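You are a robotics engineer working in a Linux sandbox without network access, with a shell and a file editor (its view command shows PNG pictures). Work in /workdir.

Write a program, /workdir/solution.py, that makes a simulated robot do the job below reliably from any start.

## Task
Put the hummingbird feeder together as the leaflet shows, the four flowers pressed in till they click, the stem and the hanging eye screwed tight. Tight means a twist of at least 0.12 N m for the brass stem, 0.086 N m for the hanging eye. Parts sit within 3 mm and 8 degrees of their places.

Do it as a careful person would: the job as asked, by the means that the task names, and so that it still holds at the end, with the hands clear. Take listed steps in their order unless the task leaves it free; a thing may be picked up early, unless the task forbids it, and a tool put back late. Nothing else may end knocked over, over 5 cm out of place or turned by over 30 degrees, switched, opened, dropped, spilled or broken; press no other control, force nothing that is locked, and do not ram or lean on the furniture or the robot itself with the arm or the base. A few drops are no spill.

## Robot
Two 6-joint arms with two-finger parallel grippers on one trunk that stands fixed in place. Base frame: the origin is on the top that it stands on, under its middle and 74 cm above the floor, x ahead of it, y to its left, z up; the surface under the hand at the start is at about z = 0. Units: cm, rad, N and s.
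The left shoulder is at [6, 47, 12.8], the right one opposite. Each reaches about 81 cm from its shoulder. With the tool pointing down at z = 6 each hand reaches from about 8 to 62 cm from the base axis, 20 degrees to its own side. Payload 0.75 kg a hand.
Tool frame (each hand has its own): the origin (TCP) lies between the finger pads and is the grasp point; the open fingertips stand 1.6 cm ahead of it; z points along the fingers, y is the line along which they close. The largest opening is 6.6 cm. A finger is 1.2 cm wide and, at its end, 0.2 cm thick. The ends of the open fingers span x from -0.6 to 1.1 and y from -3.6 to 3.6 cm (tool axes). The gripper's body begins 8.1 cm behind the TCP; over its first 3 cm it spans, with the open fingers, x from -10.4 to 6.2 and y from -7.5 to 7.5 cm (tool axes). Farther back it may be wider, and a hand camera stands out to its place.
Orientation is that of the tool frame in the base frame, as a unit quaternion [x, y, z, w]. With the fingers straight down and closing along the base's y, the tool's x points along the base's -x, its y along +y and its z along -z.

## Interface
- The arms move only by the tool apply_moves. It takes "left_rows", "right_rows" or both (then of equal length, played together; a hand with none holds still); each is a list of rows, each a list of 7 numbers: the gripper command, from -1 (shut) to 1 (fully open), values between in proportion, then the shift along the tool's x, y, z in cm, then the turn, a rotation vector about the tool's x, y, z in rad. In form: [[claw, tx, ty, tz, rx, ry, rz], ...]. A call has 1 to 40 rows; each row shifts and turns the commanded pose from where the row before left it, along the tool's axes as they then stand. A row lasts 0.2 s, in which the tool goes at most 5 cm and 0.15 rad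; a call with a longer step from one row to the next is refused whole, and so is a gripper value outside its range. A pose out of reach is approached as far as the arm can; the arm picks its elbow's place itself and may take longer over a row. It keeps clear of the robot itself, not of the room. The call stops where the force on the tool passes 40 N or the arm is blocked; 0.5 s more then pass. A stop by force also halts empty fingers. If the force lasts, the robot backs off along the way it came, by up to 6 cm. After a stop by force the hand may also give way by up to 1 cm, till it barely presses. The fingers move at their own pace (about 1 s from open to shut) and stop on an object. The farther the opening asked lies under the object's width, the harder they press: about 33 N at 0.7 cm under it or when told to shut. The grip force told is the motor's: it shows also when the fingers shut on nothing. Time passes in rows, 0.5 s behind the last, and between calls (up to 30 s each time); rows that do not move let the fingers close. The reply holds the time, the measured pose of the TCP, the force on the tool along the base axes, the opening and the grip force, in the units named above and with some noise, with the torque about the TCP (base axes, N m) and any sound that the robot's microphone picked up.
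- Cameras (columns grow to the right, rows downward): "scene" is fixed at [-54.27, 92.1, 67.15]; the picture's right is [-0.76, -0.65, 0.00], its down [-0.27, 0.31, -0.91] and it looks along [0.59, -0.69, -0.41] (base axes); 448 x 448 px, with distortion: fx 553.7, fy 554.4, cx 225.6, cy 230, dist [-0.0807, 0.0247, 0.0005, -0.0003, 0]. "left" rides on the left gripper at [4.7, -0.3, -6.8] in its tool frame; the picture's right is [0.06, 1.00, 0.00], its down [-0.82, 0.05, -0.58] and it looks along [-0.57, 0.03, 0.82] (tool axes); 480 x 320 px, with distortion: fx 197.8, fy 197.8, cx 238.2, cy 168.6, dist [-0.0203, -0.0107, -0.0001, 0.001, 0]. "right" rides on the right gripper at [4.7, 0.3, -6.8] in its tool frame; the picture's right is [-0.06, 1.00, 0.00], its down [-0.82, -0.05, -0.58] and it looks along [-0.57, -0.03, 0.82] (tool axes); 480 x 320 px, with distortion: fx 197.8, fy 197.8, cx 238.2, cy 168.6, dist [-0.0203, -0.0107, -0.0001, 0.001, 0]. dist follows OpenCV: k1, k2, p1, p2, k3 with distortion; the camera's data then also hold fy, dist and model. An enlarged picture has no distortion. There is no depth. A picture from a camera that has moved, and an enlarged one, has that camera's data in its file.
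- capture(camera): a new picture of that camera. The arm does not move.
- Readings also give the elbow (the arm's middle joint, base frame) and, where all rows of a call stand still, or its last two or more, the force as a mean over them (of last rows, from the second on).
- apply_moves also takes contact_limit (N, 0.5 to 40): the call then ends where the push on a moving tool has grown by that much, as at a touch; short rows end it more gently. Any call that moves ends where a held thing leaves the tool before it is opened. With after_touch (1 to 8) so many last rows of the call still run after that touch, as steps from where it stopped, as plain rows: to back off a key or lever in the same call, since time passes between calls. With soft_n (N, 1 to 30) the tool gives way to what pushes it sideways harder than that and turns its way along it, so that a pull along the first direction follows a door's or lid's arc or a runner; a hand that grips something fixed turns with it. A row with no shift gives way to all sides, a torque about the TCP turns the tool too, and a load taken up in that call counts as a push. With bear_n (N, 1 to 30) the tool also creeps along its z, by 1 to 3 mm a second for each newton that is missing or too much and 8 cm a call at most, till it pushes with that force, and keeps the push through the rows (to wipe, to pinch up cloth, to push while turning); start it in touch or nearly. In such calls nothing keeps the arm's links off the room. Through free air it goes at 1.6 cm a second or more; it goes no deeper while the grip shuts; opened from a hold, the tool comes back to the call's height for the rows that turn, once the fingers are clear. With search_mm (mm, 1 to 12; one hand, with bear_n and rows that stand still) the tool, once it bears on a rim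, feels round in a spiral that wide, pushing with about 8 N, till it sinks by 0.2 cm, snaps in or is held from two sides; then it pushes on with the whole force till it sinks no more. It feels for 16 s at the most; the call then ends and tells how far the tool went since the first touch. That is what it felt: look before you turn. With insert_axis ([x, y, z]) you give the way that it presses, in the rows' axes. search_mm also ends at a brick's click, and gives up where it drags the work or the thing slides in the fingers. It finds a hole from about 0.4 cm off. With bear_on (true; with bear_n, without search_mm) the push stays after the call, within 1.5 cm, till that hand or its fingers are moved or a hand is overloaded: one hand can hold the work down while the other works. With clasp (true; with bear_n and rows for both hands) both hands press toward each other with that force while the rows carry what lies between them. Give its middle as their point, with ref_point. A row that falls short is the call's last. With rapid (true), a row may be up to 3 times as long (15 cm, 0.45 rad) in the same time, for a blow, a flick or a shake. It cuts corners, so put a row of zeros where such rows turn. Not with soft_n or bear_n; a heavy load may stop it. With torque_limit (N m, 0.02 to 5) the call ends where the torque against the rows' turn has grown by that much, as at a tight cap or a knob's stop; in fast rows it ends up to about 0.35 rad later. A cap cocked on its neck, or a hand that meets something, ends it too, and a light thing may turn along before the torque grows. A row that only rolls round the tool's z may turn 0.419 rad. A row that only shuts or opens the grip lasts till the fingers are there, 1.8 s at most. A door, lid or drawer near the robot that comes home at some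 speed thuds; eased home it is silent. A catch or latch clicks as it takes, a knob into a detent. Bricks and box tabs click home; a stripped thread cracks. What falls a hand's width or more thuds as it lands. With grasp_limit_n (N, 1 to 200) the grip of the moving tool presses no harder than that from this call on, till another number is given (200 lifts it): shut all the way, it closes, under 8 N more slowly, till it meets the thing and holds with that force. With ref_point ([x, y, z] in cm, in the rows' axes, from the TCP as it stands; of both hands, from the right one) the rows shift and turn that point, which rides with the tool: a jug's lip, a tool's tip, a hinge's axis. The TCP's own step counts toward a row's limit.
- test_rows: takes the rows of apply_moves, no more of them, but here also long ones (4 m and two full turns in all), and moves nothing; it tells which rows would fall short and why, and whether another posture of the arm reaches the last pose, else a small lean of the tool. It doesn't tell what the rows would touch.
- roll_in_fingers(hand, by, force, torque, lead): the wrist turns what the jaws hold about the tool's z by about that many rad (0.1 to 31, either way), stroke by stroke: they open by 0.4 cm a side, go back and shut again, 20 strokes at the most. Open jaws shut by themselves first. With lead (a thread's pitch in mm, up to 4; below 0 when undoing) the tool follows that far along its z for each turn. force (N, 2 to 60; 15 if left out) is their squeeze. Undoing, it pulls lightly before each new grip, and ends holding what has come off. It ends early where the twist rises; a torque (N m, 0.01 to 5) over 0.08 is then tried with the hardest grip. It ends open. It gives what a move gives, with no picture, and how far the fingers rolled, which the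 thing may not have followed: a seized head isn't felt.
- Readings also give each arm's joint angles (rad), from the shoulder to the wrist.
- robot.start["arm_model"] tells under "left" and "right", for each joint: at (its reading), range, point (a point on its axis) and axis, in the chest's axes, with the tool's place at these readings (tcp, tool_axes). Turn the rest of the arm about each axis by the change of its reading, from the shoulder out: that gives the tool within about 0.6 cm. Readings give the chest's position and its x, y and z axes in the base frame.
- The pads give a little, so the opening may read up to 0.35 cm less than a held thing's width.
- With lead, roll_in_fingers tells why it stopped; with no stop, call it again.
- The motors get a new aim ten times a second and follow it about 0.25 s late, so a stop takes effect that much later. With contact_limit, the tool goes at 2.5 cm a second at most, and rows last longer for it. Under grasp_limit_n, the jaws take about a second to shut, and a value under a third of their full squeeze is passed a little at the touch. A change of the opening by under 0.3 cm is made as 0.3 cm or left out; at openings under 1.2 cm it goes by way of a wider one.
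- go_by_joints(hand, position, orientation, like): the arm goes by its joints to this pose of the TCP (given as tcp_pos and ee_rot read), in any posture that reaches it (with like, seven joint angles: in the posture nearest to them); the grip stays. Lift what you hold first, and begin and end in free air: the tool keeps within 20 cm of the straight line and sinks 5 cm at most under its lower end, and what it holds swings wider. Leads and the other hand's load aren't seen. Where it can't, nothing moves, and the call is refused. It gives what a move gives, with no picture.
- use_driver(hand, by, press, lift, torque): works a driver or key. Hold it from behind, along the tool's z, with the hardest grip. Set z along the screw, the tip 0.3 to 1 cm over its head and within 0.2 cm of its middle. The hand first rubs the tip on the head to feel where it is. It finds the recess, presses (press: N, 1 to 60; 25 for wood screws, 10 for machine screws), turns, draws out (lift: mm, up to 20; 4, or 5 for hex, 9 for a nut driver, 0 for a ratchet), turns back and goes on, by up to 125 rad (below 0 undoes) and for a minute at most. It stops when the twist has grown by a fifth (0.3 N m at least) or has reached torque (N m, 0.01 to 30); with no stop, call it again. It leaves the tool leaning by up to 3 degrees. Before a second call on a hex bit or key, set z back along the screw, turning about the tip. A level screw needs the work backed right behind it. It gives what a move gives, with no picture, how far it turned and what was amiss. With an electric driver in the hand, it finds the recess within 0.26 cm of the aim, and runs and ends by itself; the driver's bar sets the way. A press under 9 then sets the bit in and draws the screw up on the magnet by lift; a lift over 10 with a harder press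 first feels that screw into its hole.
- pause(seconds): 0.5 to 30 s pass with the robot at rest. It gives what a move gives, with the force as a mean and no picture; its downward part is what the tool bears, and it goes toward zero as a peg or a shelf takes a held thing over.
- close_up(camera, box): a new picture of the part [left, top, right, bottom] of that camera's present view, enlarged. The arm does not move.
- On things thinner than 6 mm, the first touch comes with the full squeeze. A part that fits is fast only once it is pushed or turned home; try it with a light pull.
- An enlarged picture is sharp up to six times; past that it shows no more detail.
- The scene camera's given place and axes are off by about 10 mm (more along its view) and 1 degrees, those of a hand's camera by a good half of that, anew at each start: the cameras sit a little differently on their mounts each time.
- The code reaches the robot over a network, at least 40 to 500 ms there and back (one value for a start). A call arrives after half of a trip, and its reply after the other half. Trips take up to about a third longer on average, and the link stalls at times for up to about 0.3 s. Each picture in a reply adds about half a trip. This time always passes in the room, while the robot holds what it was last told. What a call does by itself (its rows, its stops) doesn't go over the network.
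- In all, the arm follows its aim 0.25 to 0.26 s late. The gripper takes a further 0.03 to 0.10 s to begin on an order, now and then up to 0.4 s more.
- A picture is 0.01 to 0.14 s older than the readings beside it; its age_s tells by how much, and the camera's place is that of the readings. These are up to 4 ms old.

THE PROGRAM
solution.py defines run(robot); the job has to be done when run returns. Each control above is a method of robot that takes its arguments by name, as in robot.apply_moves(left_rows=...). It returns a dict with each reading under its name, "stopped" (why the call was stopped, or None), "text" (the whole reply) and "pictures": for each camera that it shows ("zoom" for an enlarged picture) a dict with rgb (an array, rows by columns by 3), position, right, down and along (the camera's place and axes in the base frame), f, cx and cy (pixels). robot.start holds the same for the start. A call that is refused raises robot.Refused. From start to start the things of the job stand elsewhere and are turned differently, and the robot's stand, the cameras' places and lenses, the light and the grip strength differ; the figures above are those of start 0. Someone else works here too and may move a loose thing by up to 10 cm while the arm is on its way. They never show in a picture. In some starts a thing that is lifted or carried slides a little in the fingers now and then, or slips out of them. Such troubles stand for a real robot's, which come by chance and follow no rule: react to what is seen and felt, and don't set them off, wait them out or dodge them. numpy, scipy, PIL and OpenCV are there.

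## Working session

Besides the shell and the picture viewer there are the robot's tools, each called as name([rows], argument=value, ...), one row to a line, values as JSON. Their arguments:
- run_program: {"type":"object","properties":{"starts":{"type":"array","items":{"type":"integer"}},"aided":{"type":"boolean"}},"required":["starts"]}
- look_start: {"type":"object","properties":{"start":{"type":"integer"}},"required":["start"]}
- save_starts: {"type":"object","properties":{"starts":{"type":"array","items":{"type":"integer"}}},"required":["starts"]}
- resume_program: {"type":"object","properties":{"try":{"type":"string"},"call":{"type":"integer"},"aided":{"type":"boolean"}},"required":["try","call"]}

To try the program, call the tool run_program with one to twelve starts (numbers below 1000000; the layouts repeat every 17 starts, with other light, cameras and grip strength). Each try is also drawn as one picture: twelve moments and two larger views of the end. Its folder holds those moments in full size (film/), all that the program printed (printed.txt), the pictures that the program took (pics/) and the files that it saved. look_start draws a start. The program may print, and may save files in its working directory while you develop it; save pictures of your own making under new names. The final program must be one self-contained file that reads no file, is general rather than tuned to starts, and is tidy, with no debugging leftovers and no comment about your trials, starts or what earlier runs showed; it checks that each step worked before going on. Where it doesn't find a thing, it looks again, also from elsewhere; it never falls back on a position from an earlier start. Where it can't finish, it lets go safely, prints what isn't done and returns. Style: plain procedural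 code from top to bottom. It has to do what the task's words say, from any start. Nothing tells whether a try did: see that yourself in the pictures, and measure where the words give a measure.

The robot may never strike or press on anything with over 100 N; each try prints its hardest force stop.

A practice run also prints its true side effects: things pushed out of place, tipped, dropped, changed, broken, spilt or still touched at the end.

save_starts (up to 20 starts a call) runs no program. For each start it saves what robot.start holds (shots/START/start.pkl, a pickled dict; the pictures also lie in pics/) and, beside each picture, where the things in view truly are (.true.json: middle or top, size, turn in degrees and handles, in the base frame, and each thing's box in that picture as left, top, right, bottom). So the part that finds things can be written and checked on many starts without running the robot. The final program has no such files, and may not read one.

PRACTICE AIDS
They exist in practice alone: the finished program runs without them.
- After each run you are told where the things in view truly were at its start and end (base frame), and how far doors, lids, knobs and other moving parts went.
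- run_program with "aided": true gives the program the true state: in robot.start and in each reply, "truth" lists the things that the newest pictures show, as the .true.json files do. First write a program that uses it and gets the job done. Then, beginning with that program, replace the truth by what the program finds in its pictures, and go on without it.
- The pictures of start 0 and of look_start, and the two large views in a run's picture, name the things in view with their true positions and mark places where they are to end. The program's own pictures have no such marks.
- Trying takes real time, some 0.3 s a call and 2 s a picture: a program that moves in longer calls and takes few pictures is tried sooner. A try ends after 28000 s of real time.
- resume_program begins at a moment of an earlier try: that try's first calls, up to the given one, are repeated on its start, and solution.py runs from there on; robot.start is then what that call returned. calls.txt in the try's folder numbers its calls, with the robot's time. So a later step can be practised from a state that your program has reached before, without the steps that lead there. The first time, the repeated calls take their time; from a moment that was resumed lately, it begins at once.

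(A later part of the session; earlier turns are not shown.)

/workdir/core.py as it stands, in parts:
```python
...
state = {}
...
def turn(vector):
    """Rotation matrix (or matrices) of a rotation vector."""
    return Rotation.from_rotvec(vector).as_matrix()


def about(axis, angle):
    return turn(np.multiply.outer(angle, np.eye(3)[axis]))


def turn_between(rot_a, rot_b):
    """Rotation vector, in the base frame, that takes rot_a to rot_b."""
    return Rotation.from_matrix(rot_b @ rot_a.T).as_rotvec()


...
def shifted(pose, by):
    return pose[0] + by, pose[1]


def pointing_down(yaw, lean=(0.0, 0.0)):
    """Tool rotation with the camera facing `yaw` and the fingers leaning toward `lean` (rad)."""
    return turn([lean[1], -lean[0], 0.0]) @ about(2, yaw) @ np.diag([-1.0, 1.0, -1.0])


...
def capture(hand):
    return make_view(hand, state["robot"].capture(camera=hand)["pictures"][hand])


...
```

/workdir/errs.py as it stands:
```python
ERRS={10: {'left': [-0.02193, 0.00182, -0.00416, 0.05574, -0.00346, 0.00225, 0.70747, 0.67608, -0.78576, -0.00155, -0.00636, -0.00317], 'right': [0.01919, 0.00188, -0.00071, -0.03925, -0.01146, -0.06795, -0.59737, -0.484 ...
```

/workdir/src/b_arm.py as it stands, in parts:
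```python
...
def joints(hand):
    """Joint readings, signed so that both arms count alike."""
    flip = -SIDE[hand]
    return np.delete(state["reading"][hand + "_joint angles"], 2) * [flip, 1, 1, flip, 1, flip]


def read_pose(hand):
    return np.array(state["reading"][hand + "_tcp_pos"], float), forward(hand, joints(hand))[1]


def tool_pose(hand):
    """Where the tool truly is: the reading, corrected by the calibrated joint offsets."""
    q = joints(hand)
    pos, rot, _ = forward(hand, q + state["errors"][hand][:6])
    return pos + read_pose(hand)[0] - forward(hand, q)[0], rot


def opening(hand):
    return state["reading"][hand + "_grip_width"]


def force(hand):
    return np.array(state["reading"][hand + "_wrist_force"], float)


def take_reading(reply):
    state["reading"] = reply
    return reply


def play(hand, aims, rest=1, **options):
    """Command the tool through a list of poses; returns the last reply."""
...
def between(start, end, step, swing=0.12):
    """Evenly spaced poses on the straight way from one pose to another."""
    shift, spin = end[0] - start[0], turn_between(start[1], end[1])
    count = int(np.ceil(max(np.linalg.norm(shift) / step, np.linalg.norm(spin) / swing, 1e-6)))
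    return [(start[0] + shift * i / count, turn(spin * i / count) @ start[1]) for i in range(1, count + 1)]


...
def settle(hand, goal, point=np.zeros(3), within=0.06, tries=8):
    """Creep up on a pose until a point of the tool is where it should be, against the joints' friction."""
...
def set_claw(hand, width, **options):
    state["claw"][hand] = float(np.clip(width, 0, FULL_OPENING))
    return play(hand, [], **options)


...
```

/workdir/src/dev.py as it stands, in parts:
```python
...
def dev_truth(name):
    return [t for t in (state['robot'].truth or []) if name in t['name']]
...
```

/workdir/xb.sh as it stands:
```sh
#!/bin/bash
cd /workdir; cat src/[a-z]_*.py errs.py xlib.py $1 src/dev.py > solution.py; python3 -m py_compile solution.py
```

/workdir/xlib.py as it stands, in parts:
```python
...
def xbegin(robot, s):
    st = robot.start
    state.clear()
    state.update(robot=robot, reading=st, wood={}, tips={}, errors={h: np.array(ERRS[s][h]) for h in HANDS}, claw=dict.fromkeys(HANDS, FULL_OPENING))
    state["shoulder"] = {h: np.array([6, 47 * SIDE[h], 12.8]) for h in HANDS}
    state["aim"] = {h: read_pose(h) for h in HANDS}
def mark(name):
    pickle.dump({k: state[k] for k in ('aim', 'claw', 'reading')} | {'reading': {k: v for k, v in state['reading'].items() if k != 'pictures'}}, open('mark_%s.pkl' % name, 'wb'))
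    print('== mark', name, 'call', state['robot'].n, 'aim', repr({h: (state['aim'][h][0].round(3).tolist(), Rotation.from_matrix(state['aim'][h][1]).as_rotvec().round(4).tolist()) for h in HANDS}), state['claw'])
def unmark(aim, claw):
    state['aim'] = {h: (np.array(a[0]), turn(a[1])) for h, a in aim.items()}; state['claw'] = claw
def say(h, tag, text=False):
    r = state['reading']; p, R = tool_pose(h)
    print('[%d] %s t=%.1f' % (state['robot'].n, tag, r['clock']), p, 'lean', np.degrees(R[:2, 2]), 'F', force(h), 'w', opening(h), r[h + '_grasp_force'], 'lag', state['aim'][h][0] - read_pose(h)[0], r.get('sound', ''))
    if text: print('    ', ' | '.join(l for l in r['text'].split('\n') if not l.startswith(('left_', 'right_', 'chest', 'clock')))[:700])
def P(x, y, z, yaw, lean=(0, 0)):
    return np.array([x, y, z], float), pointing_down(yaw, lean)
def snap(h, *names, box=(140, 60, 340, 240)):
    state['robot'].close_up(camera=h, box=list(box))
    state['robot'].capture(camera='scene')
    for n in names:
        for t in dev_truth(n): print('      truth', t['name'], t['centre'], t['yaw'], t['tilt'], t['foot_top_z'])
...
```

View /workdir/m1.png

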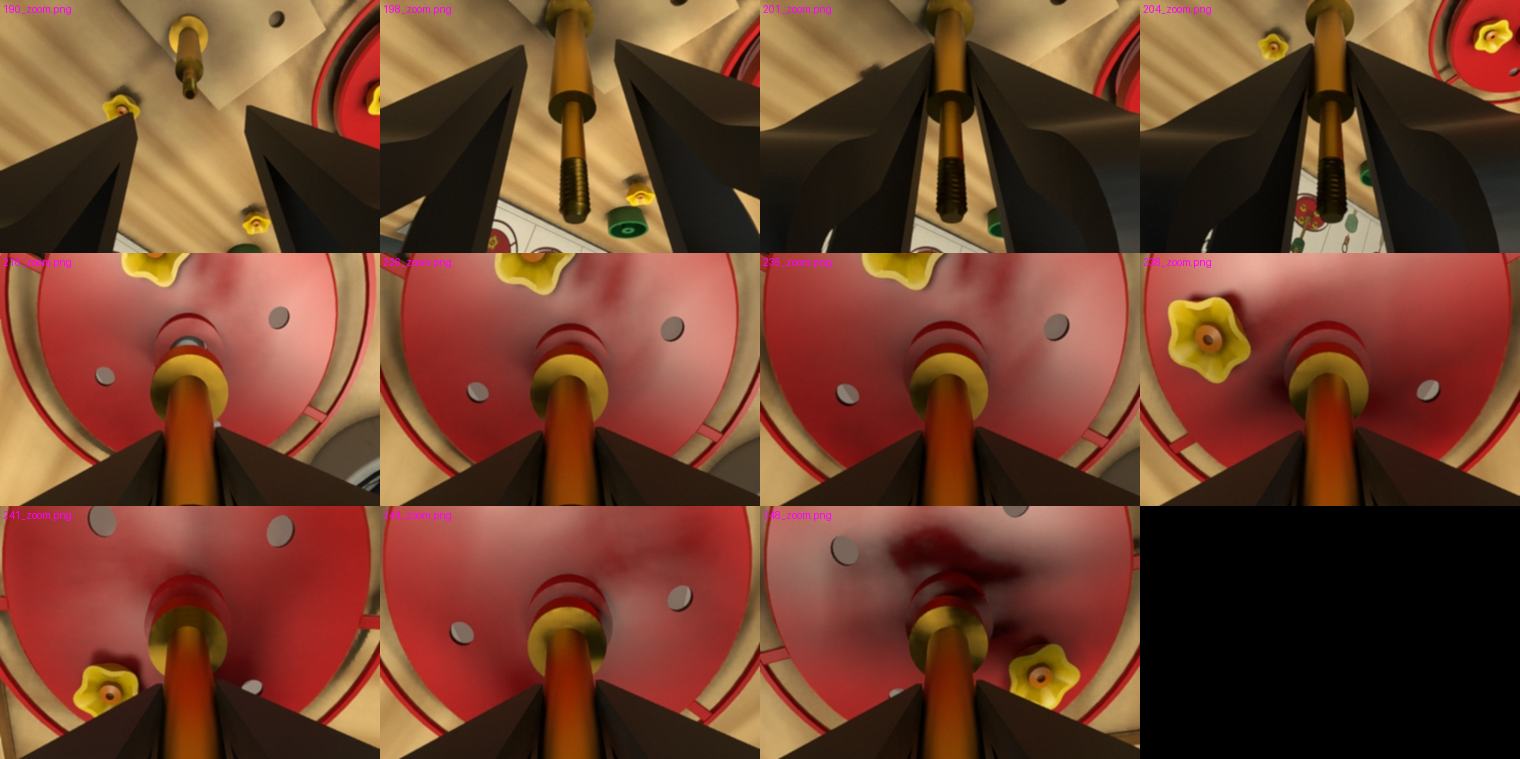

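```bash
cd /workdir && cat >> xlib.py <<'E'
def spin(h, by, step=0.4, rest=1, **o):
    p, R = state['aim'][h]
    return play(h, between((p, R), (p, R @ about(2, by)), 1, step), rest=rest, **o)
E
cat > x4.py <<'E'
def run(robot):
    xbegin(robot, 8)
    unmark({'left': ([37.262, 35.665, 23.053], [0.0523, 3.1288, -0.0136]), 'right': ([16.566, 0.133, 11.458], [-1.2885, -2.8375, -0.0296])}, {'left': 5.5, 'right': 0.0})
    h = 'right'
    set_claw(h, 2.4); say(h, 'open'); snap(h, 'stem', 'dish', box=(170, 40, 310, 180))
    spin(h, -2.2); say(h, 'back'); print(joints(h))
    d = dev_truth('stem')[0]['centre']
    R = tool_pose(h)[1]
    settle(h, P(d[0], d[1], 12.0, np.arctan2(-R[1, 0], -R[0, 0]))); say(h, 'settled')
    mark('s3')
    for i in range(3):
        r = take_reading(robot.roll_in_fingers(hand=h, by=20, lead=1.0, torque=0.15)); say(h, 'roll', 1); print(joints(h), r[h + '_moment']); snap(h, 'stem', 'dish', 'cover', box=(170, 40, 310, 180))
E
./xb.sh x4.py
```

```text
(no output)
```

resume_program(try="012_start8", call=215, aided=true)

```text
start 8: the program ran to its end; ended at 403 s after 15 calls; force stops 0; side effects: hf stem is still touched; picture: runs/013_start8/film.png
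truly, at the start (base frame, cm): nectar dish middle [22.5, 2.6, 3.0], turned 28.0 degrees; feeder cover middle [26.5, 31.3, 1.4], turned 6.0 degrees; ant moat middle [42.6, 10.6, 1.0], turned -81.0 degrees; feeder flower middle [37.7, -15.6, 1.1], turned -121.0 degrees; feeder flower middle [39.1, -9.7, 1.1], turned 122.0 degrees; feeder flower middle [36.9, 4.2, 1.1], turned -101.0 degrees; feeder flower middle [17.1, -33.9, 1.1], turned 50.0 degrees; brass stem middle [29.3, -16.5, 7.3], turned 90.0 degrees; hanging eye middle [16.4, -23.4, 0.7], turned 126.0 degrees; feeder leaflet middle [61.5, 12.7, 13.3], turned -90.0 degrees; small drying block middle [26.5, -20.5, 1.3], turned -90.0 degrees
truly, at the end (base frame, cm): nectar dish middle [17.2, -0.7, 3.0], turned 96.0 degrees; feeder cover middle [17.2, -0.7, 3.5], turned 29.0 degrees; ant moat middle [42.6, 10.6, 1.0], turned -81.0 degrees; feeder flower middle [37.7, -15.6, 1.1], turned -121.0 degrees; feeder flower middle [21.3, 1.6, 3.4], turned -132.0 degrees; feeder flower middle [36.9, 4.2, 1.1], turned -101.0 degrees; brass stem middle [17.2, -0.7, 10.9], turned -43.0 degrees; hanging eye middle [16.4, -23.4, 0.7], turned 126.0 degrees; small drying block middle [26.5, -20.5, 1.3], turned -90.0 degrees; feeder leaflet middle [61.5, 12.7, 13.3], turned -90.0 degrees
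[1] open t=227.3 [17.21 -0.59 11.7 ] lean [-0.11  0.11] F [1.1 2.4 4.3] w 2.42 0.1 lag [-0.22  0.06 -0.21] 
      truth brass stem [17.3, -0.4, 11.1] -3.0 0 [5.4, 16.8]
      truth nectar dish [17.3, -0.4, 3.0] 28.0 0 [0.0, 5.9]
[4] back t=229.6 [17.15 -0.53 11.62] lean [-0.08  0.22] F [0.7 1.2 4.2] w 2.42 0.0 lag [-0.16  0.   -0.13] 
[ 1.34  0.45  1.31  0.01  1.36 -0.01]
[6] settled t=231.6 [17.29 -0.4  12.04] lean [ 0.15 -0.24] F [ -4.1 -16.5  -3. ] w 2.42 0.1 lag [-0.01  0.2   0.01] 
== mark s3 call 6 aim {'left': ([37.262, 35.665, 23.053], [0.0523, 3.1288, -0.0136]), 'right': ([16.865, 0.461, 12.01], [-1.9534, 2.4513, 0.041])} {'left': 5.5, 'right': 2.4}
[7] roll t=300.7 [17.25 -0.54 12.46] lean [ 0.18 -1.37] F [-1.7 -6.7 -1.6] w 6.35 0.0 lag [ 0.03  0.34 -0.4 ] 
     fingers rolled: 7.034 | strokes: 7
[ 1.35  0.46  1.26 -0.    1.42  2.6 ] [0.2, -0.01, 0.0]
      truth brass stem [17.3, -0.6, 11.0] -43.0 0 [5.3, 16.7]
      truth nectar dish [17.3, -0.6, 3.0] -149.0 0 [0.0, 5.9]
      truth feeder cover [17.3, -0.7, 3.5] 144.0 0 [2.1, 4.8]
   [10] stopped: the arm has no room for the strokes
[10] roll t=357.3 [17.29 -0.6  12.68] lean [ 0.25 -1.8 ] F [-1.3 -4.5  0.4] w 1.32 13.7 lag [-0.01  0.4  -0.62] 
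     fingers rolled: 2.758 | strokes: 6 | stopped: the arm has no room for the strokes
[ 1.35  0.47  1.25 -0.01  1.43  2.64] [0.3, -0.02, 0.05]
      truth brass stem [17.3, -0.4, 11.0] 159.0 0 [5.3, 16.7]
      truth nectar dish [17.3, -0.4, 3.0] 146.0 0 [0.0, 5.9]
      truth feeder cover [17.3, -0.4, 3.5] 79.0 0 [2.1, 4.8]
   [13] stopped: the arm has no room for the strokes
[13] roll t=402.8 [17.18 -0.73 12.35] lean [-0.19 -1.93] F [1.9 9.4 5.2] w 1.35 13.7 lag [ 0.1   0.53 -0.29] 
     fingers rolled: 3.526 | strokes: 5 | stopped: the arm has no room for the strokes
[1.35 0.47 1.26 0.   1.43 2.65] [-0.26, 0.02, 0.06]
      truth brass stem [17.2, -0.7, 10.9] -43.0 0 [5.2, 16.6]
      truth nectar dish [17.2, -0.7, 3.0] 96.0 0 [0.0, 5.9]
      truth feeder cover [17.2, -0.7, 3.5] 29.0 0 [2.1, 4.8]
real 170 cpu 1
```

```bash
cd /workdir && cat > x5.py <<'E'
def tr(*names):
    state['robot'].capture(camera='scene')
    return ' '.join('%s %s y%d t%d z%s' % (n, t['centre'][:2], t['yaw'], t['tilt'], t['foot_top_z']) for n in names for t in dev_truth(n))
def run(robot):
    xbegin(robot, 8)
    unmark({'left': ([37.262, 35.665, 23.053], [0.0523, 3.1288, -0.0136]), 'right': ([16.865, 0.461, 12.01], [-1.9534, 2.4513, 0.041])}, {'left': 5.5, 'right': 2.4})
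    h = 'right'
    for i in range(10):
        spin(h, -2.4 - joints(h)[5]); m0 = state['reading'][h + '_moment']
        set_claw(h, 0); m1 = state['reading'][h + '_moment']
        a0 = state['aim'][h]
        r = spin(h, 4.8, bear_n=6, torque_limit=0.1); say(h, 'stroke'); print('    ', m0, m1, r[h + '_moment'], joints(h)[5], tr('stem', 'dish'))
        if r['stopped']: break
        set_claw(h, 2.6)
        state['aim'][h] = read_pose(h)
        if i == 0: say(h, 'opened', 1)
    say(h, 'end', 1)
    mark('s4')
    for i in range(12):
        r = spin(h, 0.1, step=0.05, rest=3, bear_n=12); print(joints(h)[5], r[h + '_moment'], force(h), tr('stem', 'dish'), 'heard' in r['text'])
E
./xb.sh x5.py
```

```text
(no output)
```

resume_program(try="013_start8", call=221, aided=true)

```text
start 8: the program ran to its end; ended at 272 s after 43 calls; force stops 0; side effects: hf stem is still touched; picture: runs/014_start8/film.png
truly, at the start (base frame, cm): nectar dish middle [22.5, 2.6, 3.0], turned 28.0 degrees; feeder cover middle [26.5, 31.3, 1.4], turned 6.0 degrees; ant moat middle [42.6, 10.6, 1.0], turned -81.0 degrees; feeder flower middle [37.7, -15.6, 1.1], turned -121.0 degrees; feeder flower middle [39.1, -9.7, 1.1], turned 122.0 degrees; feeder flower middle [36.9, 4.2, 1.1], turned -101.0 degrees; feeder flower middle [17.1, -33.9, 1.1], turned 50.0 degrees; brass stem middle [29.3, -16.5, 7.3], turned 90.0 degrees; hanging eye middle [16.4, -23.4, 0.7], turned 126.0 degrees; feeder leaflet middle [61.5, 12.7, 13.3], turned -90.0 degrees; small drying block middle [26.5, -20.5, 1.3], turned -90.0 degrees
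truly, at the end (base frame, cm): nectar dish middle [17.2, 0.3, 2.9], turned 28.0 degrees; feeder cover middle [17.3, 0.4, 3.4], turned -39.0 degrees; ant moat middle [42.6, 10.6, 1.0], turned -81.0 degrees; feeder flower middle [37.7, -15.6, 1.1], turned -121.0 degrees; feeder flower middle [20.9, -2.6, 3.4], turned 160.0 degrees; feeder flower middle [36.9, 4.2, 1.1], turned -101.0 degrees; brass stem middle [17.2, 0.3, 11.1], turned 71.0 degrees; hanging eye middle [16.4, -23.4, 0.7], turned 126.0 degrees; small drying block middle [26.5, -20.5, 1.3], turned -90.0 degrees; feeder leaflet middle [61.5, 12.7, 13.3], turned -90.0 degrees
2, -0.1] y28 t0 z[0.0, 5.9]
   [18] stopped: stopped in row 3 (right hand): the torque grew by the amount asked; the commanded pose is now the measured one
[18] stroke t=249.1 [17.2  -0.01 10.88] lean [0.41 0.11] F [1.6 3.5 1.8] w 1.32 25.1 lag [0. 0. 0.] 
     [-0.03, -0.03, 0.03] [0.33, -0.09, 0.03] [-0.04, -0.03, 0.0] -3.035 stem [17.2, -0.1] y138 t0 z[5.4, 16.8] dish [17.2, -0.1] y28 t0 z[0.0, 5.9]
[19] end t=249.1 [17.2  -0.01 10.88] lean [0.41 0.11] F [1.6 3.5 1.8] w 1.32 25.1 lag [0. 0. 0.] 
     right hand out of reach, approached as far as the arm can: row 2 (row 2: joint 6 at its end (1 is at the shoulder); short by 0.0 cm and 0.087 rad) | right joints allow a turn about the tool's z of: [6.109, 0.0] | stopped in row 3 (right hand): the torque grew by the amount asked; the commanded pose is now the measured one
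== mark s4 call 19 aim {'left': ([37.262, 35.665, 23.053], [0.0523, 3.1288, -0.0136]), 'right': ([16.77, 0.65, 10.84], [-2.5431, -1.8163, -0.0287])} {'left': 5.5, 'right': 0.0}
-2.937 [-0.46, 0.0, 0.01] [ 2.   7.6 16.3] stem [17.2, 0.0] y133 t0 z[5.4, 16.8] dish [17.2, 0.0] y28 t0 z[0.0, 5.9] False
-2.84 [-0.38, 0.12, 0.02] [ 2.   7.  16.9] stem [17.3, 0.1] y127 t0 z[5.4, 16.8] dish [17.3, 0.1] y28 t0 z[0.0, 5.9] False
-2.74 [-0.42, 0.14, 0.05] [ 1.4  3.4 17.8] stem [17.3, 0.1] y122 t0 z[5.4, 16.8] dish [17.3, 0.1] y28 t0 z[0.0, 5.9] False
-2.644 [-0.43, 0.02, 0.05] [ 1.8  2.7 16.6] stem [17.3, 0.1] y117 t0 z[5.4, 16.8] dish [17.3, 0.1] y28 t0 z[0.0, 5.9] False
-2.541 [-0.38, 0.05, 0.09] [ 1.8  3.7 15.2] stem [17.3, 0.1] y111 t0 z[5.4, 16.8] dish [17.3, 0.1] y28 t0 z[0.0, 5.9] False
-2.44 [-0.41, 0.09, 0.05] [ 0.4  0.5 17.1] stem [17.3, 0.2] y105 t0 z[5.4, 16.8] dish [17.3, 0.2] y28 t0 z[0.0, 5.9] False
-2.342 [-0.48, 0.05, 0.06] [ 0.9  0.2 16. ] stem [17.3, 0.2] y100 t0 z[5.4, 16.8] dish [17.3, 0.2] y28 t0 z[0.0, 5.9] False
-2.241 [-0.5, 0.06, 0.04] [ 1.6  0.2 15.9] stem [17.3, 0.2] y94 t0 z[5.4, 16.8] dish [17.3, 0.2] y28 t0 z[0.0, 5.9] False
-2.14 [-0.49, 0.08, 0.06] [ 2.4  2.6 18.3] stem [17.3, 0.2] y88 t0 z[5.4, 16.8] dish [17.3, 0.2] y28 t0 z[0.0, 5.9] False
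-2.039 [-0.52, 0.13, 0.08] [ 2.4  4.9 18.4] stem [17.3, 0.3] y83 t0 z[5.4, 16.8] dish [17.2, 0.3] y28 t0 z[0.0, 5.9] False
-1.937 [-0.54, 0.14, 0.04] [ 3.1  5.2 19.7] stem [17.2, 0.3] y77 t0 z[5.4, 16.8] dish [17.2, 0.3] y28 t0 z[0.0, 5.9] False
-1.841 [-0.44, 0.1, 0.08] [ 1.6  1.5 16.1] stem [17.2, 0.3] y71 t0 z[5.4, 16.8] dish [17.2, 0.3] y28 t0 z[0.0, 5.9] False
real 57 cpu 1
```

```bash
cd /workdir && cat >> xlib.py <<'E'
def spin(h, by, step=0.4, rest=1, **o):
    p, R = state['aim'][h]; n = int(abs(by) / step) + 1
    return play(h, [(p, R @ about(2, by * (i + 1) / n)) for i in range(n)], rest=rest, **o)
def tr(*names):
    state['robot'].capture(camera='scene')
    return ' '.join('%s %s y%d t%d z%s' % (n, t['centre'][:2], t['yaw'], t['tilt'], t['foot_top_z']) for n in names for t in dev_truth(n))
E
./xb.sh x5.py
```

```text
(no output)
```

resume_program(try="013_start8", call=221, aided=true)

```text
start 8: the program ran to its end; ended at 343 s after 74 calls; force stops 0; side effects: hf stem is still touched; picture: runs/015_start8/film.png
truly, at the start (base frame, cm): nectar dish middle [22.5, 2.6, 3.0], turned 28.0 degrees; feeder cover middle [26.5, 31.3, 1.4], turned 6.0 degrees; ant moat middle [42.6, 10.6, 1.0], turned -81.0 degrees; feeder flower middle [37.7, -15.6, 1.1], turned -121.0 degrees; feeder flower middle [39.1, -9.7, 1.1], turned 122.0 degrees; feeder flower middle [36.9, 4.2, 1.1], turned -101.0 degrees; feeder flower middle [17.1, -33.9, 1.1], turned 50.0 degrees; brass stem middle [29.3, -16.5, 7.3], turned 90.0 degrees; hanging eye middle [16.4, -23.4, 0.7], turned 126.0 degrees; feeder leaflet middle [61.5, 12.7, 13.3], turned -90.0 degrees; small drying block middle [26.5, -20.5, 1.3], turned -90.0 degrees
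truly, at the end (base frame, cm): nectar dish middle [17.5, 0.1, 3.0], turned 19.0 degrees; feeder cover middle [17.6, 0.2, 3.5], turned -48.0 degrees; ant moat middle [42.6, 10.6, 1.0], turned -81.0 degrees; feeder flower middle [37.7, -15.6, 1.1], turned -121.0 degrees; feeder flower middle [20.7, -3.3, 3.4], turned 151.0 degrees; feeder flower middle [36.9, 4.2, 1.1], turned -101.0 degrees; feeder flower middle [17.1, -33.9, 1.1], turned 50.0 degrees; brass stem middle [17.5, 0.1, 10.7], turned 8.0 degrees; hanging eye middle [16.4, -23.4, 0.7], turned 126.0 degrees; small drying block middle [26.5, -20.5, 1.3], turned -90.0 degrees; feeder leaflet middle [61.5, 12.7, 13.3], turned -90.0 degrees
lag [ 0.09 -0.01 -0.06] 
     [-0.43, 0.07, -0.01] [-0.53, -0.3, -0.05] [0.2, 0.65, 0.06] 2.396 stem [17.3, 0.2] y47 t1 z[5.0, 16.4] dish [17.3, 0.1] y22 t1 z[0.0, 6.0]
[43] stroke t=313.5 [17.21  0.1   8.52] lean [0.   0.79] F [-0.2  0.4 11.6] w 1.32 24.9 lag [ 0.02  0.13 -0.05] 
     [-0.36, 0.03, -0.07] [-0.32, 0.18, 0.03] [-0.2, 0.69, 0.09] 2.4 stem [17.4, 0.0] y46 t0 z[5.0, 16.4] dish [17.4, 0.0] y21 t0 z[0.0, 6.0]
[48] stroke t=323.8 [17.36  0.08  8.55] lean [0.02 0.85] F [ 1.1  2.1 11.9] w 1.32 24.8 lag [ 0.01  0.01 -0.07] 
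     [-0.35, 0.06, -0.05] [0.11, 0.09, -0.01] [-0.34, 0.7, 0.06] 2.391 stem [17.5, 0.0] y43 t1 z[5.0, 16.4] dish [17.5, 0.0] y19 t1 z[0.0, 6.0]
[50] end t=324.9 [17.44  0.1   8.5 ] lean [0.38 0.7 ] F [ 0.7  5.4 12.9] w 2.62 0.1 lag [0. 0. 0.] 
     right joints allow a turn about the tool's z of: [0.524, -5.411]
== mark s4 call 50 aim {'left': ([37.262, 35.665, 23.053], [0.0523, 3.1288, -0.0136]), 'right': ([17.02, 0.77, 8.47], [-1.5826, -2.6983, -0.0503])} {'left': 5.5, 'right': 2.6}
2.494 [-0.02, -0.06, 0.08] [ 0.2 -1.8 17.2] stem [17.5, 0.1] y39 t0 z[5.0, 16.4] dish [17.5, 0.1] y19 t0 z[0.0, 5.9] False
2.595 [-0.21, -0.01, 0.04] [ 1.8  7.3 16.1] stem [17.5, 0.1] y33 t0 z[5.0, 16.4] dish [17.5, 0.1] y19 t0 z[0.0, 5.9] False
2.695 [0.21, -0.03, 0.05] [ 0.2 -6.  11.4] stem [17.5, 0.1] y28 t0 z[5.0, 16.4] dish [17.5, 0.1] y19 t0 z[0.0, 5.9] False
2.794 [0.12, 0.01, 0.03] [ 0.5 -1.1 14.4] stem [17.5, 0.2] y23 t0 z[5.0, 16.4] dish [17.5, 0.2] y19 t0 z[0.0, 5.9] False
2.896 [-0.11, 0.07, 0.05] [ 0.2  0.4 14.8] stem [17.5, 0.2] y17 t0 z[5.0, 16.4] dish [17.5, 0.2] y19 t0 z[0.0, 5.9] False
3.0 [-0.17, 0.03, 0.09] [ 1.4  0.8 15.6] stem [17.5, 0.2] y11 t0 z[5.0, 16.4] dish [17.5, 0.2] y19 t0 z[0.0, 5.9] False
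3.054 [-0.22, -0.11, 0.09] [ 0.   2.  15.9] stem [17.5, 0.2] y8 t0 z[5.0, 16.4] dish [17.5, 0.2] y19 t0 z[0.0, 5.9] False
3.054 [-0.4, -0.12, 0.05] [ 0.1  6.6 17.6] stem [17.5, 0.2] y8 t0 z[5.0, 16.4] dish [17.5, 0.2] y19 t0 z[0.0, 5.9] False
3.06 [-0.39, -0.14, 0.08] [-0.5  5.  17.9] stem [17.5, 0.2] y8 t0 z[5.0, 16.4] dish [17.5, 0.2] y19 t0 z[0.0, 5.9] False
3.06 [-0.47, -0.21, 0.04] [-1.1  8.4 19.3] stem [17.5, 0.2] y8 t0 z[5.0, 16.4] dish [17.5, 0.2] y19 t0 z[0.0, 5.9] False
3.06 [-0.38, -0.26, 0.02] [-2.3  4.5 16.7] stem [17.5, 0.2] y8 t0 z[5.0, 16.4] dish [17.5, 0.2] y19 t0 z[0.0, 5.9] False
3.06 [-0.09, -0.37, 0.04] [-5.6 -6.8 11.2] stem [17.5, 0.1] y8 t0 z[5.0, 16.4] dish [17.5, 0.1] y19 t0 z[0.0, 5.9] False
real 173 cpu 1
```

```bash
cd /workdir && head -24 runs/015_start8/printed.txt | cut -c1-250
```

```text
[3] stroke t=238.9 [17.22  0.25 11.8 ] lean [0.37 1.18] F [ 1.   7.9 13. ] w 1.32 24.6 lag [ 0.07 -0.45  0.24] 
     [-0.2, 0.06, -0.02] [0.28, 0.03, 0.0] [-0.21, 0.18, 0.05] 2.395 stem [17.4, 0.1] y83 t0 z[5.3, 16.7] dish [17.4, 0.2] y27 t0 z[0.0, 5.9]
[5] opened t=240.1 [17.33 -0.01 11.24] lean [0.29 0.31] F [0.2 1.7 4.8] w 2.62 0.0 lag [0. 0. 0.] 
     right joints allow a turn about the tool's z of: [0.524, -5.411]
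[8] stroke t=247.9 [17.51 -0.12 10.86] lean [0.44 0.22] F [ 0.3 -1.8 10.1] w 1.32 25.2 lag [-0.19  0.1   0.38] 
     [0.25, -0.09, -0.08] [-0.34, 0.16, 0.01] [-0.42, 0.02, 0.07] 2.4 stem [17.5, 0.0] y168 t0 z[5.2, 16.6] dish [17.5, 0.0] y26 t0 z[0.0, 5.9]
[13] stroke t=256.8 [17.49 -0.04 10.13] lean [0.47 0.38] F [ 2.8  8.3 15.1] w 1.32 24.9 lag [ 0.   -0.09  0.41] 
     [0.23, 0.0, -0.05] [0.32, 0.03, -0.05] [-0.41, 0.06, 0.08] 2.393 stem [17.5, 0.2] y-105 t0 z[5.1, 16.5] dish [17.5, 0.2] y25 t0 z[0.0, 5.9]
[18] stroke t=266.1 [17.53  0.03  9.39] lean [0.39 0.52] F [-0.4 -6.8  5.6] w 1.32 25.2 lag [-0.17 -0.08  0.36] 
     [-0.02, -0.01, -0.03] [0.27, -0.15, 0.01] [0.26, -0.15, 0.04] 2.391 stem [17.5, 0.2] y-16 t0 z[5.0, 16.4] dish [17.5, 0.2] y24 t0 z[0.0, 5.9]
[23] stroke t=275.5 [17.5   0.03  8.78] lean [0.46 0.33] F [ 1.9  4.4 17.3] w 1.32 24.9 lag [-0.08 -0.01  0.37] 
     [0.18, -0.07, -0.02] [0.26, 0.14, -0.03] [-1.1, 0.11, 0.09] 2.398 stem [17.4, 0.3] y74 t0 z[5.0, 16.4] dish [17.4, 0.3] y22 t0 z[0.0, 5.9]
[28] stroke t=284.0 [17.16  0.27  8.49] lean [0.04 0.96] F [ 1.1  9.7 13.3] w 1.3 25.5 lag [ 0.23 -0.02  0.08] 
     [-0.13, -0.11, -0.05] [-0.18, -0.24, 0.0] [0.12, 0.53, 0.09] 2.396 stem [17.3, 0.2] y52 t0 z[5.0, 16.4] dish [17.3, 0.2] y23 t0 z[0.0, 5.9]
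[33] stroke t=292.9 [17.09  0.27  8.51] lean [-0.06  1.04] F [-1.7 -6.6  8.5] w 1.3 24.9 lag [ 0.11 -0.08 -0.02] 
     [-0.18, 0.13, -0.04] [-0.7, -0.06, -0.07] [0.39, 0.59, 0.01] 2.405 stem [17.2, 0.2] y50 t0 z[5.0, 16.4] dish [17.3, 0.1] y23 t0 z[0.0, 6.0]
[38] stroke t=303.4 [17.12  0.28  8.54] lean [-0.06  1.04] F [ 0.5  0.9 10.1] w 1.3 24.7 lag [ 0.09 -0.01 -0.06] 
     [-0.43, 0.07, -0.01] [-0.53, -0.3, -0.05] [0.2, 0.65, 0.06] 2.396 stem [17.3, 0.2] y47 t1 z[5.0, 16.4] dish [17.3, 0.1] y22 t1 z[0.0, 6.0]
[43] stroke t=313.5 [17.21  0.1   8.52] lean [0.   0.79] F [-0.2  0.4 11.6] w 1.32 24.9 lag [ 0.02  0.13 -0.05] 
     [-0.36, 0.03, -0.07] [-0.32, 0.18, 0.03] [-0.2, 0.69, 0.09] 2.4 stem [17.4, 0.0] y46 t0 z[5.0, 16.4] dish [17.4, 0.0] y21 t0 z[0.0, 6.0]
[48] stroke t=323.8 [17.36  0.08  8.55] lean [0.02 0.85] F [ 1.1  2.1 11.9] w 1.32 24.8 lag [ 0.01  0.01 -0.07] 
     [-0.35, 0.06, -0.05] [0.11, 0.09, -0.01] [-0.34, 0.7, 0.06] 2.391 stem [17.5, 0.0] y43 t1 z[5.0, 16.4] dish [17.5, 0.0] y19 t1 z[0.0, 6.0]
[50] end t=324.9 [17.44  0.1   8.5 ] lean [0.38 0.7 ] F [ 0.7  5.4 12.9] w 2.62 0.1 lag [0. 0. 0.] 
     right joints allow a turn about the tool's z of: [0.524, -5.411]
```

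```bash
cd /workdir && cat >> xlib.py <<'E'
def q5lag(h):
    return turn_between(read_pose(h)[1], state['aim'][h][1]) @ read_pose(h)[1][:, 2]
def dz(h, d, **o):
    return play(h, between(state['aim'][h], shifted(state['aim'][h], [0, 0, d]), 0.5), **o)
E
cat > x5.py <<'E'
def run(robot):
    xbegin(robot, 8)
    unmark({'left': ([37.262, 35.665, 23.053], [0.0523, 3.1288, -0.0136]), 'right': ([16.865, 0.461, 12.01], [-1.9534, 2.4513, 0.041])}, {'left': 5.5, 'right': 2.4})
    h = 'right'
    spin(h, -2.4 - joints(h)[5]); home = shifted(state['aim'][h], [0, 0, -0.4])
    play(h, [home])
    for i in range(11):
        m0 = state['reading'][h + '_moment'][2], round(q5lag(h), 3)
        set_claw(h, 0); dz(h, -0.7)
        r = spin(h, 4.8, torque_limit=0.1); say(h, 'stroke'); print('    ', m0, r[h + '_moment'], joints(h)[5], round(q5lag(h), 3), tr('stem', 'dish'))
        if r['stopped']: break
        dz(h, 0.7); set_claw(h, 2.6); spin(h, -4.8)
    say(h, 'end', 1)
    mark('s4')
    dz(h, -0.7)
    for i in range(14):
        r = spin(h, 0.05, step=0.06, rest=3); print(joints(h)[5], round(q5lag(h), 3), r[h + '_moment'], force(h), tr('stem', 'dish'), 'heard' in r['text'])
E
./xb.sh x5.py
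```

```text
(no output)
```

resume_program(try="013_start8", call=221, aided=true)

```text
start 8: the program ran to its end; ended at 344 s after 84 calls; force stops 0; side effects: hf stem is still touched; picture: runs/016_start8/film.png
truly, at the start (base frame, cm): nectar dish middle [22.5, 2.6, 3.0], turned 28.0 degrees; feeder cover middle [26.5, 31.3, 1.4], turned 6.0 degrees; ant moat middle [42.6, 10.6, 1.0], turned -81.0 degrees; feeder flower middle [37.7, -15.6, 1.1], turned -121.0 degrees; feeder flower middle [39.1, -9.7, 1.1], turned 122.0 degrees; feeder flower middle [36.9, 4.2, 1.1], turned -101.0 degrees; feeder flower middle [17.1, -33.9, 1.1], turned 50.0 degrees; brass stem middle [29.3, -16.5, 7.3], turned 90.0 degrees; hanging eye middle [16.4, -23.4, 0.7], turned 126.0 degrees; feeder leaflet middle [61.5, 12.7, 13.3], turned -90.0 degrees; small drying block middle [26.5, -20.5, 1.3], turned -90.0 degrees
truly, at the end (base frame, cm): nectar dish middle [14.7, 1.3, 3.0], turned 73.0 degrees; feeder cover middle [14.7, 1.3, 3.5], turned 101.0 degrees; ant moat middle [42.6, 10.6, 1.0], turned -81.0 degrees; feeder flower middle [37.7, -15.6, 1.1], turned -121.0 degrees; feeder flower middle [13.8, 5.9, 3.4], turned -59.0 degrees; feeder flower middle [36.9, 4.2, 1.1], turned -101.0 degrees; brass stem middle [14.7, 1.3, 10.5], turned -100.0 degrees; hanging eye middle [16.4, -23.4, 0.7], turned 126.0 degrees; small drying block middle [26.5, -20.5, 1.3], turned -90.0 degrees; feeder leaflet middle [61.5, 12.7, 13.3], turned -90.0 degrees
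17.63 -0.22 11.06] lean [ 0.38 -0.01] F [1.3 5.6 2.6] w 0.0 17.0 lag [0. 0. 0.] 
     (0.0, np.float64(0.003)) [-0.24, -0.02, 0.03] -1.466 0.0 stem [14.9, 0.3] y-101 t0 z[4.8, 16.2] dish [14.9, 0.3] y72 t0 z[0.0, 5.9]
[55] end t=320.9 [17.63 -0.22 11.06] lean [ 0.38 -0.01] F [1.3 5.6 2.6] w 0.0 17.0 lag [0. 0. 0.] 
     right joints allow a turn about the tool's z of: [4.538, -1.571] | stopped in row 3 (right hand): the held thing left the tool; the commanded pose is now the measured one
== mark s4 call 55 aim {'left': ([37.262, 35.665, 23.053], [0.0523, 3.1288, -0.0136]), 'right': ([17.21, 0.45, 11.02], [-3.075, 0.5224, -0.0022])} {'left': 5.5, 'right': 0.0}
-1.422 0.006 [-0.07, -0.06, 0.08] [1.1 3.  2.5] stem [14.9, 0.4] y-101 t0 z[4.8, 16.2] dish [14.9, 0.4] y72 t0 z[0.0, 5.9] False
-1.37 0.004 [-0.07, 0.11, 0.04] [0.9 1.  2.7] stem [14.9, 0.5] y-100 t0 z[4.8, 16.2] dish [14.9, 0.5] y72 t0 z[0.0, 5.9] False
-1.323 0.007 [0.2, -0.06, 0.1] [0.3 1.9 2.5] stem [14.9, 0.6] y-100 t0 z[4.8, 16.2] dish [14.9, 0.6] y72 t0 z[0.0, 5.9] False
-1.271 0.005 [-0.08, 0.12, 0.0] [0.5 0.1 1.9] stem [14.9, 0.7] y-100 t0 z[4.8, 16.2] dish [14.9, 0.7] y72 t0 z[0.0, 5.9] False
-1.222 0.004 [0.27, -0.13, 0.07] [-0.9 -7.3 -0.6] stem [14.9, 0.7] y-100 t0 z[4.8, 16.2] dish [14.9, 0.7] y72 t0 z[0.0, 5.9] False
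-1.171 0.003 [0.31, -0.13, 0.06] [ -2.  -14.   -3.1] stem [14.9, 0.7] y-100 t0 z[4.8, 16.2] dish [14.9, 0.7] y72 t0 z[0.0, 5.9] False
-1.122 0.005 [0.31, 0.0, 0.03] [ -0.8 -10.3  -1.9] stem [14.8, 0.8] y-100 t0 z[4.8, 16.2] dish [14.9, 0.7] y72 t0 z[0.0, 5.9] False
-1.075 0.007 [0.17, 0.01, 0.07] [-0.4 -6.2 -0.3] stem [14.8, 0.8] y-100 t0 z[4.8, 16.2] dish [14.8, 0.8] y72 t0 z[0.0, 5.9] False
-1.025 0.007 [0.29, -0.09, 0.09] [-0.7 -3.8 -0.2] stem [14.8, 0.9] y-100 t0 z[4.8, 16.2] dish [14.8, 0.9] y72 t0 z[0.0, 5.9] False
-0.965 -0.0 [0.29, 0.06, -0.03] [-1.6 -9.6 -1.9] stem [14.8, 1.0] y-100 t0 z[4.8, 16.2] dish [14.8, 1.0] y72 t0 z[0.0, 5.9] False
-0.929 0.011 [-0.01, -0.05, 0.1] [ 0.  -1.9  0.5] stem [14.7, 1.1] y-100 t0 z[4.8, 16.2] dish [14.7, 1.0] y72 t0 z[0.0, 5.9] False
-0.874 0.006 [0.29, 0.09, 0.03] [ 0.3 -3.5  0.7] stem [14.7, 1.1] y-100 t0 z[4.8, 16.2] dish [14.7, 1.1] y73 t0 z[0.0, 5.9] False
-0.82 0.002 [0.15, 0.03, 0.07] [-0.1 -1.7  0.1] stem [14.7, 1.2] y-100 t0 z[4.8, 16.2] dish [14.7, 1.2] y73 t0 z[0.0, 5.9] False
-0.773 0.008 [0.29, 0.05, 0.04] [ 0.1 -2.5  0.2] stem [14.7, 1.3] y-100 t0 z[4.8, 16.2] dish [14.7, 1.3] y73 t0 z[0.0, 5.9] False
real 157 cpu 1
```

```bash
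cd /workdir && head -18 runs/016_start8/printed.txt | cut -c1-250
```

```text
[5] stroke t=241.6 [17.43 -0.15 11.47] lean [0.38 0.47] F [ 0.4 -0.4  7.4] w 1.15 24.5 lag [-0.15 -0.06 -0.53] 
     (-0.02, np.float64(0.007)) [-0.22, 0.19, 0.07] 2.389 0.014 stem [17.8, -0.6] y99 t0 z[5.3, 16.7] dish [17.9, -0.6] y17 t0 z[0.0, 5.9]
[12] stroke t=253.3 [17.51 -0.23 11.38] lean [0.31 0.19] F [-1.6 -2.4  7. ] w 1.32 24.9 lag [-0.23  0.02 -0.44] 
     (-0.03, np.float64(0.003)) [-0.19, -0.01, 0.1] 2.393 0.008 stem [17.5, -0.1] y-175 t0 z[5.2, 16.6] dish [17.5, -0.1] y18 t0 z[0.0, 5.9]
[19] stroke t=265.8 [17.37 -0.12 11.42] lean [0.31 0.42] F [-2.1 -5.3  4.5] w 1.32 25.0 lag [-0.09 -0.09 -0.48] 
     (-0.04, np.float64(-0.006)) [-0.15, 0.05, 0.01] 2.389 0.014 stem [17.5, -0.1] y-88 t0 z[5.1, 16.5] dish [17.5, -0.1] y18 t0 z[0.0, 5.9]
[26] stroke t=277.2 [17.4  -0.13 11.33] lean [0.14 0.17] F [0.6 1.4 8.9] w 1.3 25.0 lag [-0.12 -0.07 -0.39] 
     (0.0, np.float64(0.005)) [-0.36, 0.16, 0.05] 2.395 0.007 stem [17.5, -0.1] y-2 t0 z[5.1, 16.5] dish [17.5, -0.1] y18 t0 z[0.0, 5.9]
[33] stroke t=288.1 [17.35 -0.08 11.45] lean [0.22 0.51] F [1.4 4.3 9.6] w 1.32 25.3 lag [-0.07 -0.12 -0.51] 
     (-0.03, np.float64(0.001)) [0.0, 0.13, 0.04] 2.396 0.007 stem [17.4, -0.1] y83 t0 z[5.0, 16.4] dish [17.4, -0.1] y18 t0 z[0.0, 5.9]
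[40] stroke t=299.0 [17.39 -0.13 11.33] lean [0.23 0.56] F [-2.8 -7.5  4.3] w 1.32 25.6 lag [-0.11 -0.07 -0.39] 
     (-0.05, np.float64(-0.002)) [0.23, 0.12, 0.03] 2.395 0.007 stem [17.5, -0.1] y168 t0 z[4.9, 16.3] dish [17.5, -0.1] y17 t0 z[0.0, 5.9]
[47] stroke t=311.3 [17.48 -0.11 11.28] lean [0.35 0.59] F [-1.3 -7.6  2.6] w 1.12 25.2 lag [-0.2  -0.1  -0.34] 
     (-0.02, np.float64(0.003)) [0.22, 0.0, 0.04] 2.389 0.012 stem [17.9, -0.6] y-99 t0 z[4.8, 16.2] dish [17.9, -0.6] y68 t0 z[0.0, 5.9]
   [54] stopped: stopped in row 3 (right hand): the held thing left the tool; the commanded pose is now the measured one
[54] stroke t=320.9 [17.63 -0.22 11.06] lean [ 0.38 -0.01] F [1.3 5.6 2.6] w 0.0 17.0 lag [0. 0. 0.] 
     (0.0, np.float64(0.003)) [-0.24, -0.02, 0.03] -1.466 0.0 stem [14.9, 0.3] y-101 t0 z[4.8, 16.2] dish [14.9, 0.3] y72 t0 z[0.0, 5.9]
[55] end t=320.9 [17.63 -0.22 11.06] lean [ 0.38 -0.01] F [1.3 5.6 2.6] w 0.0 17.0 lag [0. 0. 0.] 
```

```bash
cd /workdir && cat >> xlib.py <<'E'
PAD = np.array([0.3, 0, 0])
def spin_about(h, by, step=0.14, rest=1, point=PAD, **o):
    p, R = state['aim'][h]; n = int(abs(by) / step) + 1; c = p + R @ point
    Rs = [R @ about(2, by * (i + 1) / n) for i in range(n)]
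    return play(h, [(c - Q @ point, Q) for Q in Rs], rest=rest, **o)
def PP(x, y, z, yaw, lean=(0, 0)):
    R = pointing_down(yaw, lean); return np.array([x, y, z]) - R @ PAD, R
def yaw_of(h):
    R = tool_pose(h)[1]; return np.arctan2(-R[1, 0], -R[0, 0])
E
cat > x6.py <<'E'
def run(robot):
    xbegin(robot, 8); h = 'right'
    state['claw'] = {'left': 5.5, 'right': 2.6}
    take_reading(robot.apply_moves(right_rows=[[2 * 2.6 / 6.6 - 1, 0, 0, 0, 0, 0, 0]]))
    # the commanded pose is not known after a resume: take it from the earlier run
    D = np.array([16.865, 0.461, 11.61]); state['aim'][h] = D, turn([-1.9534, 2.4513, 0.041]) @ about(2, -2.39)
    print(tr('stem', 'dish', 'cover'))
    d = dev_truth('stem')[0]['centre']
    settle(h, PP(d[0], d[1], 11.0, yaw_of(h)), PAD); say(h, 'settled')
    set_claw(h, 0); dz(h, -1.1); say(h, 'pressed'); print(tr('stem', 'dish', 'cover'))
    spin_about(h, 1.6)
    for i in range(30):
        r = spin_about(h, 0.1, step=0.06, rest=4); print(joints(h)[5], round(q5lag(h), 3), r[h + '_moment'][2], force(h), opening(h), tr('stem', 'dish'), dev_truth('cover')[0]['yaw'], 'heard' in r['text'])
    for i in range(3):
        r = take_reading(robot.pause(seconds=2)); print(r[h + '_moment'], force(h))
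    print(r['text'])
E
./xb.sh x6.py
```

```text
(no output)
```

resume_program(try="016_start8", call=265, aided=true)

```text
start 8: the program ran to its end; ended at 384 s after 75 calls; force stops 0; side effects: hf stem is still touched; picture: runs/017_start8/film.png
truly, at the start (base frame, cm): nectar dish middle [22.5, 2.6, 3.0], turned 28.0 degrees; feeder cover middle [26.5, 31.3, 1.4], turned 6.0 degrees; ant moat middle [42.6, 10.6, 1.0], turned -81.0 degrees; feeder flower middle [37.7, -15.6, 1.1], turned -121.0 degrees; feeder flower middle [39.1, -9.7, 1.1], turned 122.0 degrees; feeder flower middle [36.9, 4.2, 1.1], turned -101.0 degrees; feeder flower middle [17.1, -33.9, 1.1], turned 50.0 degrees; brass stem middle [29.3, -16.5, 7.3], turned 90.0 degrees; hanging eye middle [16.4, -23.4, 0.7], turned 126.0 degrees; feeder leaflet middle [61.5, 12.7, 13.3], turned -90.0 degrees; small drying block middle [26.5, -20.5, 1.3], turned -90.0 degrees
truly, at the end (base frame, cm): nectar dish middle [17.2, 0.0, 3.0], turned -58.0 degrees; feeder cover middle [17.2, 0.0, 3.5], turned -29.0 degrees; ant moat middle [42.6, 10.6, 1.0], turned -81.0 degrees; feeder flower middle [37.7, -15.6, 1.1], turned -121.0 degrees; feeder flower middle [21.3, -2.3, 3.4], turned 170.0 degrees; feeder flower middle [36.9, 4.2, 1.1], turned -101.0 degrees; brass stem middle [17.2, 0.0, 10.6], turned -89.0 degrees; hanging eye middle [16.4, -23.4, 0.7], turned 126.0 degrees; small drying block middle [26.5, -20.5, 1.3], turned -90.0 degrees; feeder leaflet middle [61.5, 12.7, 13.3], turned -90.0 degrees
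.2 2.6 0.8] 1.32 stem [17.2, -0.1] y-20 t1 z[4.9, 16.3] dish [17.2, 0.0] y-53 t1 z[0.0, 6.1] -25.0 False
1.08 0.024 0.06 [2.5 8.7 2.7] 1.32 stem [17.2, -0.1] y-25 t0 z[4.9, 16.3] dish [17.2, 0.0] y-53 t0 z[0.0, 6.0] -25.0 False
1.187 0.016 0.04 [ 1.2  2.1 -1.2] 1.32 stem [17.2, -0.1] y-31 t0 z[4.9, 16.3] dish [17.2, -0.1] y-56 t0 z[0.0, 6.0] -28.0 False
1.29 0.017 0.08 [1.9 4.5 0.3] 1.32 stem [17.2, -0.1] y-37 t0 z[4.9, 16.3] dish [17.2, -0.1] y-57 t0 z[0.0, 6.0] -29.0 False
1.389 0.017 0.08 [0.7 1.9 0.5] 1.32 stem [17.2, -0.1] y-43 t0 z[4.9, 16.3] dish [17.2, -0.1] y-57 t0 z[0.0, 5.9] -29.0 False
1.484 0.022 0.07 [-0.5 -1.  -2.1] 1.32 stem [17.2, -0.1] y-48 t0 z[4.9, 16.3] dish [17.2, -0.1] y-57 t0 z[0.0, 5.9] -29.0 False
1.583 0.021 0.1 [-0.1 -0.3 -1.2] 1.32 stem [17.2, -0.1] y-54 t0 z[4.9, 16.3] dish [17.2, 0.0] y-57 t0 z[0.0, 5.9] -29.0 False
1.688 0.016 0.04 [0.7 4.6 0.7] 1.32 stem [17.2, 0.0] y-60 t0 z[4.9, 16.3] dish [17.2, 0.0] y-57 t0 z[0.0, 5.9] -29.0 False
1.789 0.017 0.05 [ 3.  12.7  4.6] 1.32 stem [17.2, 0.0] y-66 t0 z[4.9, 16.3] dish [17.2, 0.0] y-57 t0 z[0.0, 5.9] -29.0 False
1.885 0.018 0.08 [-0.4  0.  -2.3] 1.32 stem [17.2, 0.0] y-72 t0 z[4.9, 16.3] dish [17.2, 0.0] y-57 t0 z[0.0, 5.9] -29.0 False
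1.986 0.02 0.03 [ 3.3 11.8  4.9] 1.32 stem [17.2, 0.0] y-77 t0 z[4.9, 16.3] dish [17.2, 0.0] y-57 t0 z[0.0, 5.9] -29.0 False
2.089 0.016 0.01 [ 3.2 12.1  3.8] 1.32 stem [17.2, 0.0] y-83 t0 z[4.9, 16.3] dish [17.2, 0.0] y-58 t0 z[0.0, 5.9] -29.0 False
2.192 0.014 0.04 [ 4.1 14.5  7. ] 1.32 stem [17.2, 0.0] y-89 t0 z[4.9, 16.3] dish [17.2, 0.0] y-58 t0 z[0.0, 5.9] -29.0 False
[-0.4, 0.17, 0.05] [ 4.2 11.8  4.2]
[-0.34, 0.19, 0.03] [ 2.8 10.5  3.5]
[-0.28, 0.19, 0.02] [3.  8.9 3. ]
clock: 383.5
left_tcp_pos: [37.27, 35.77, 23.1]
left_ee_rot: [0.018, 1.0, -0.012, 0.008]
left_wrist_force: [0.8, 0.9, -0.2]
left_mean force: [0.02, -0.13, -0.15]
left_moment: [0.02, 0.05, 0.01]
left_grip_width: 5.55
left_grasp_force: 0.0
left_joint angles: [0.333, -0.105, 0.0, 1.682, 0.019, 1.543, 0.297]
left_elbow: [8.6, 46.1, 43.31]
right_tcp_pos: [16.83, 0.4, 11.03]
right_ee_rot: [0.413, 0.91, 0.025, -0.008]
right_wrist_force: [3.0, 8.9, 3.0]
right_mean force: [2.74, 9.74, 2.74]
right_moment: [-0.28, 0.19, 0.02]
right_grip_width: 1.32
right_grasp_force: 25.3
right_joint angles: [1.344, 0.443, 0.0, 1.34, 0.007, 1.306, 2.192]
right_elbow: [10.1, -29.2, 37.27]
chest position: [0.0, 0.0, 12.79]
chest axes: [[1.0, 0.0, 0.0], [0.0, 1.0, 0.0], [0.0, 0.0, 1.0]]
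real 112 cpu 1
```

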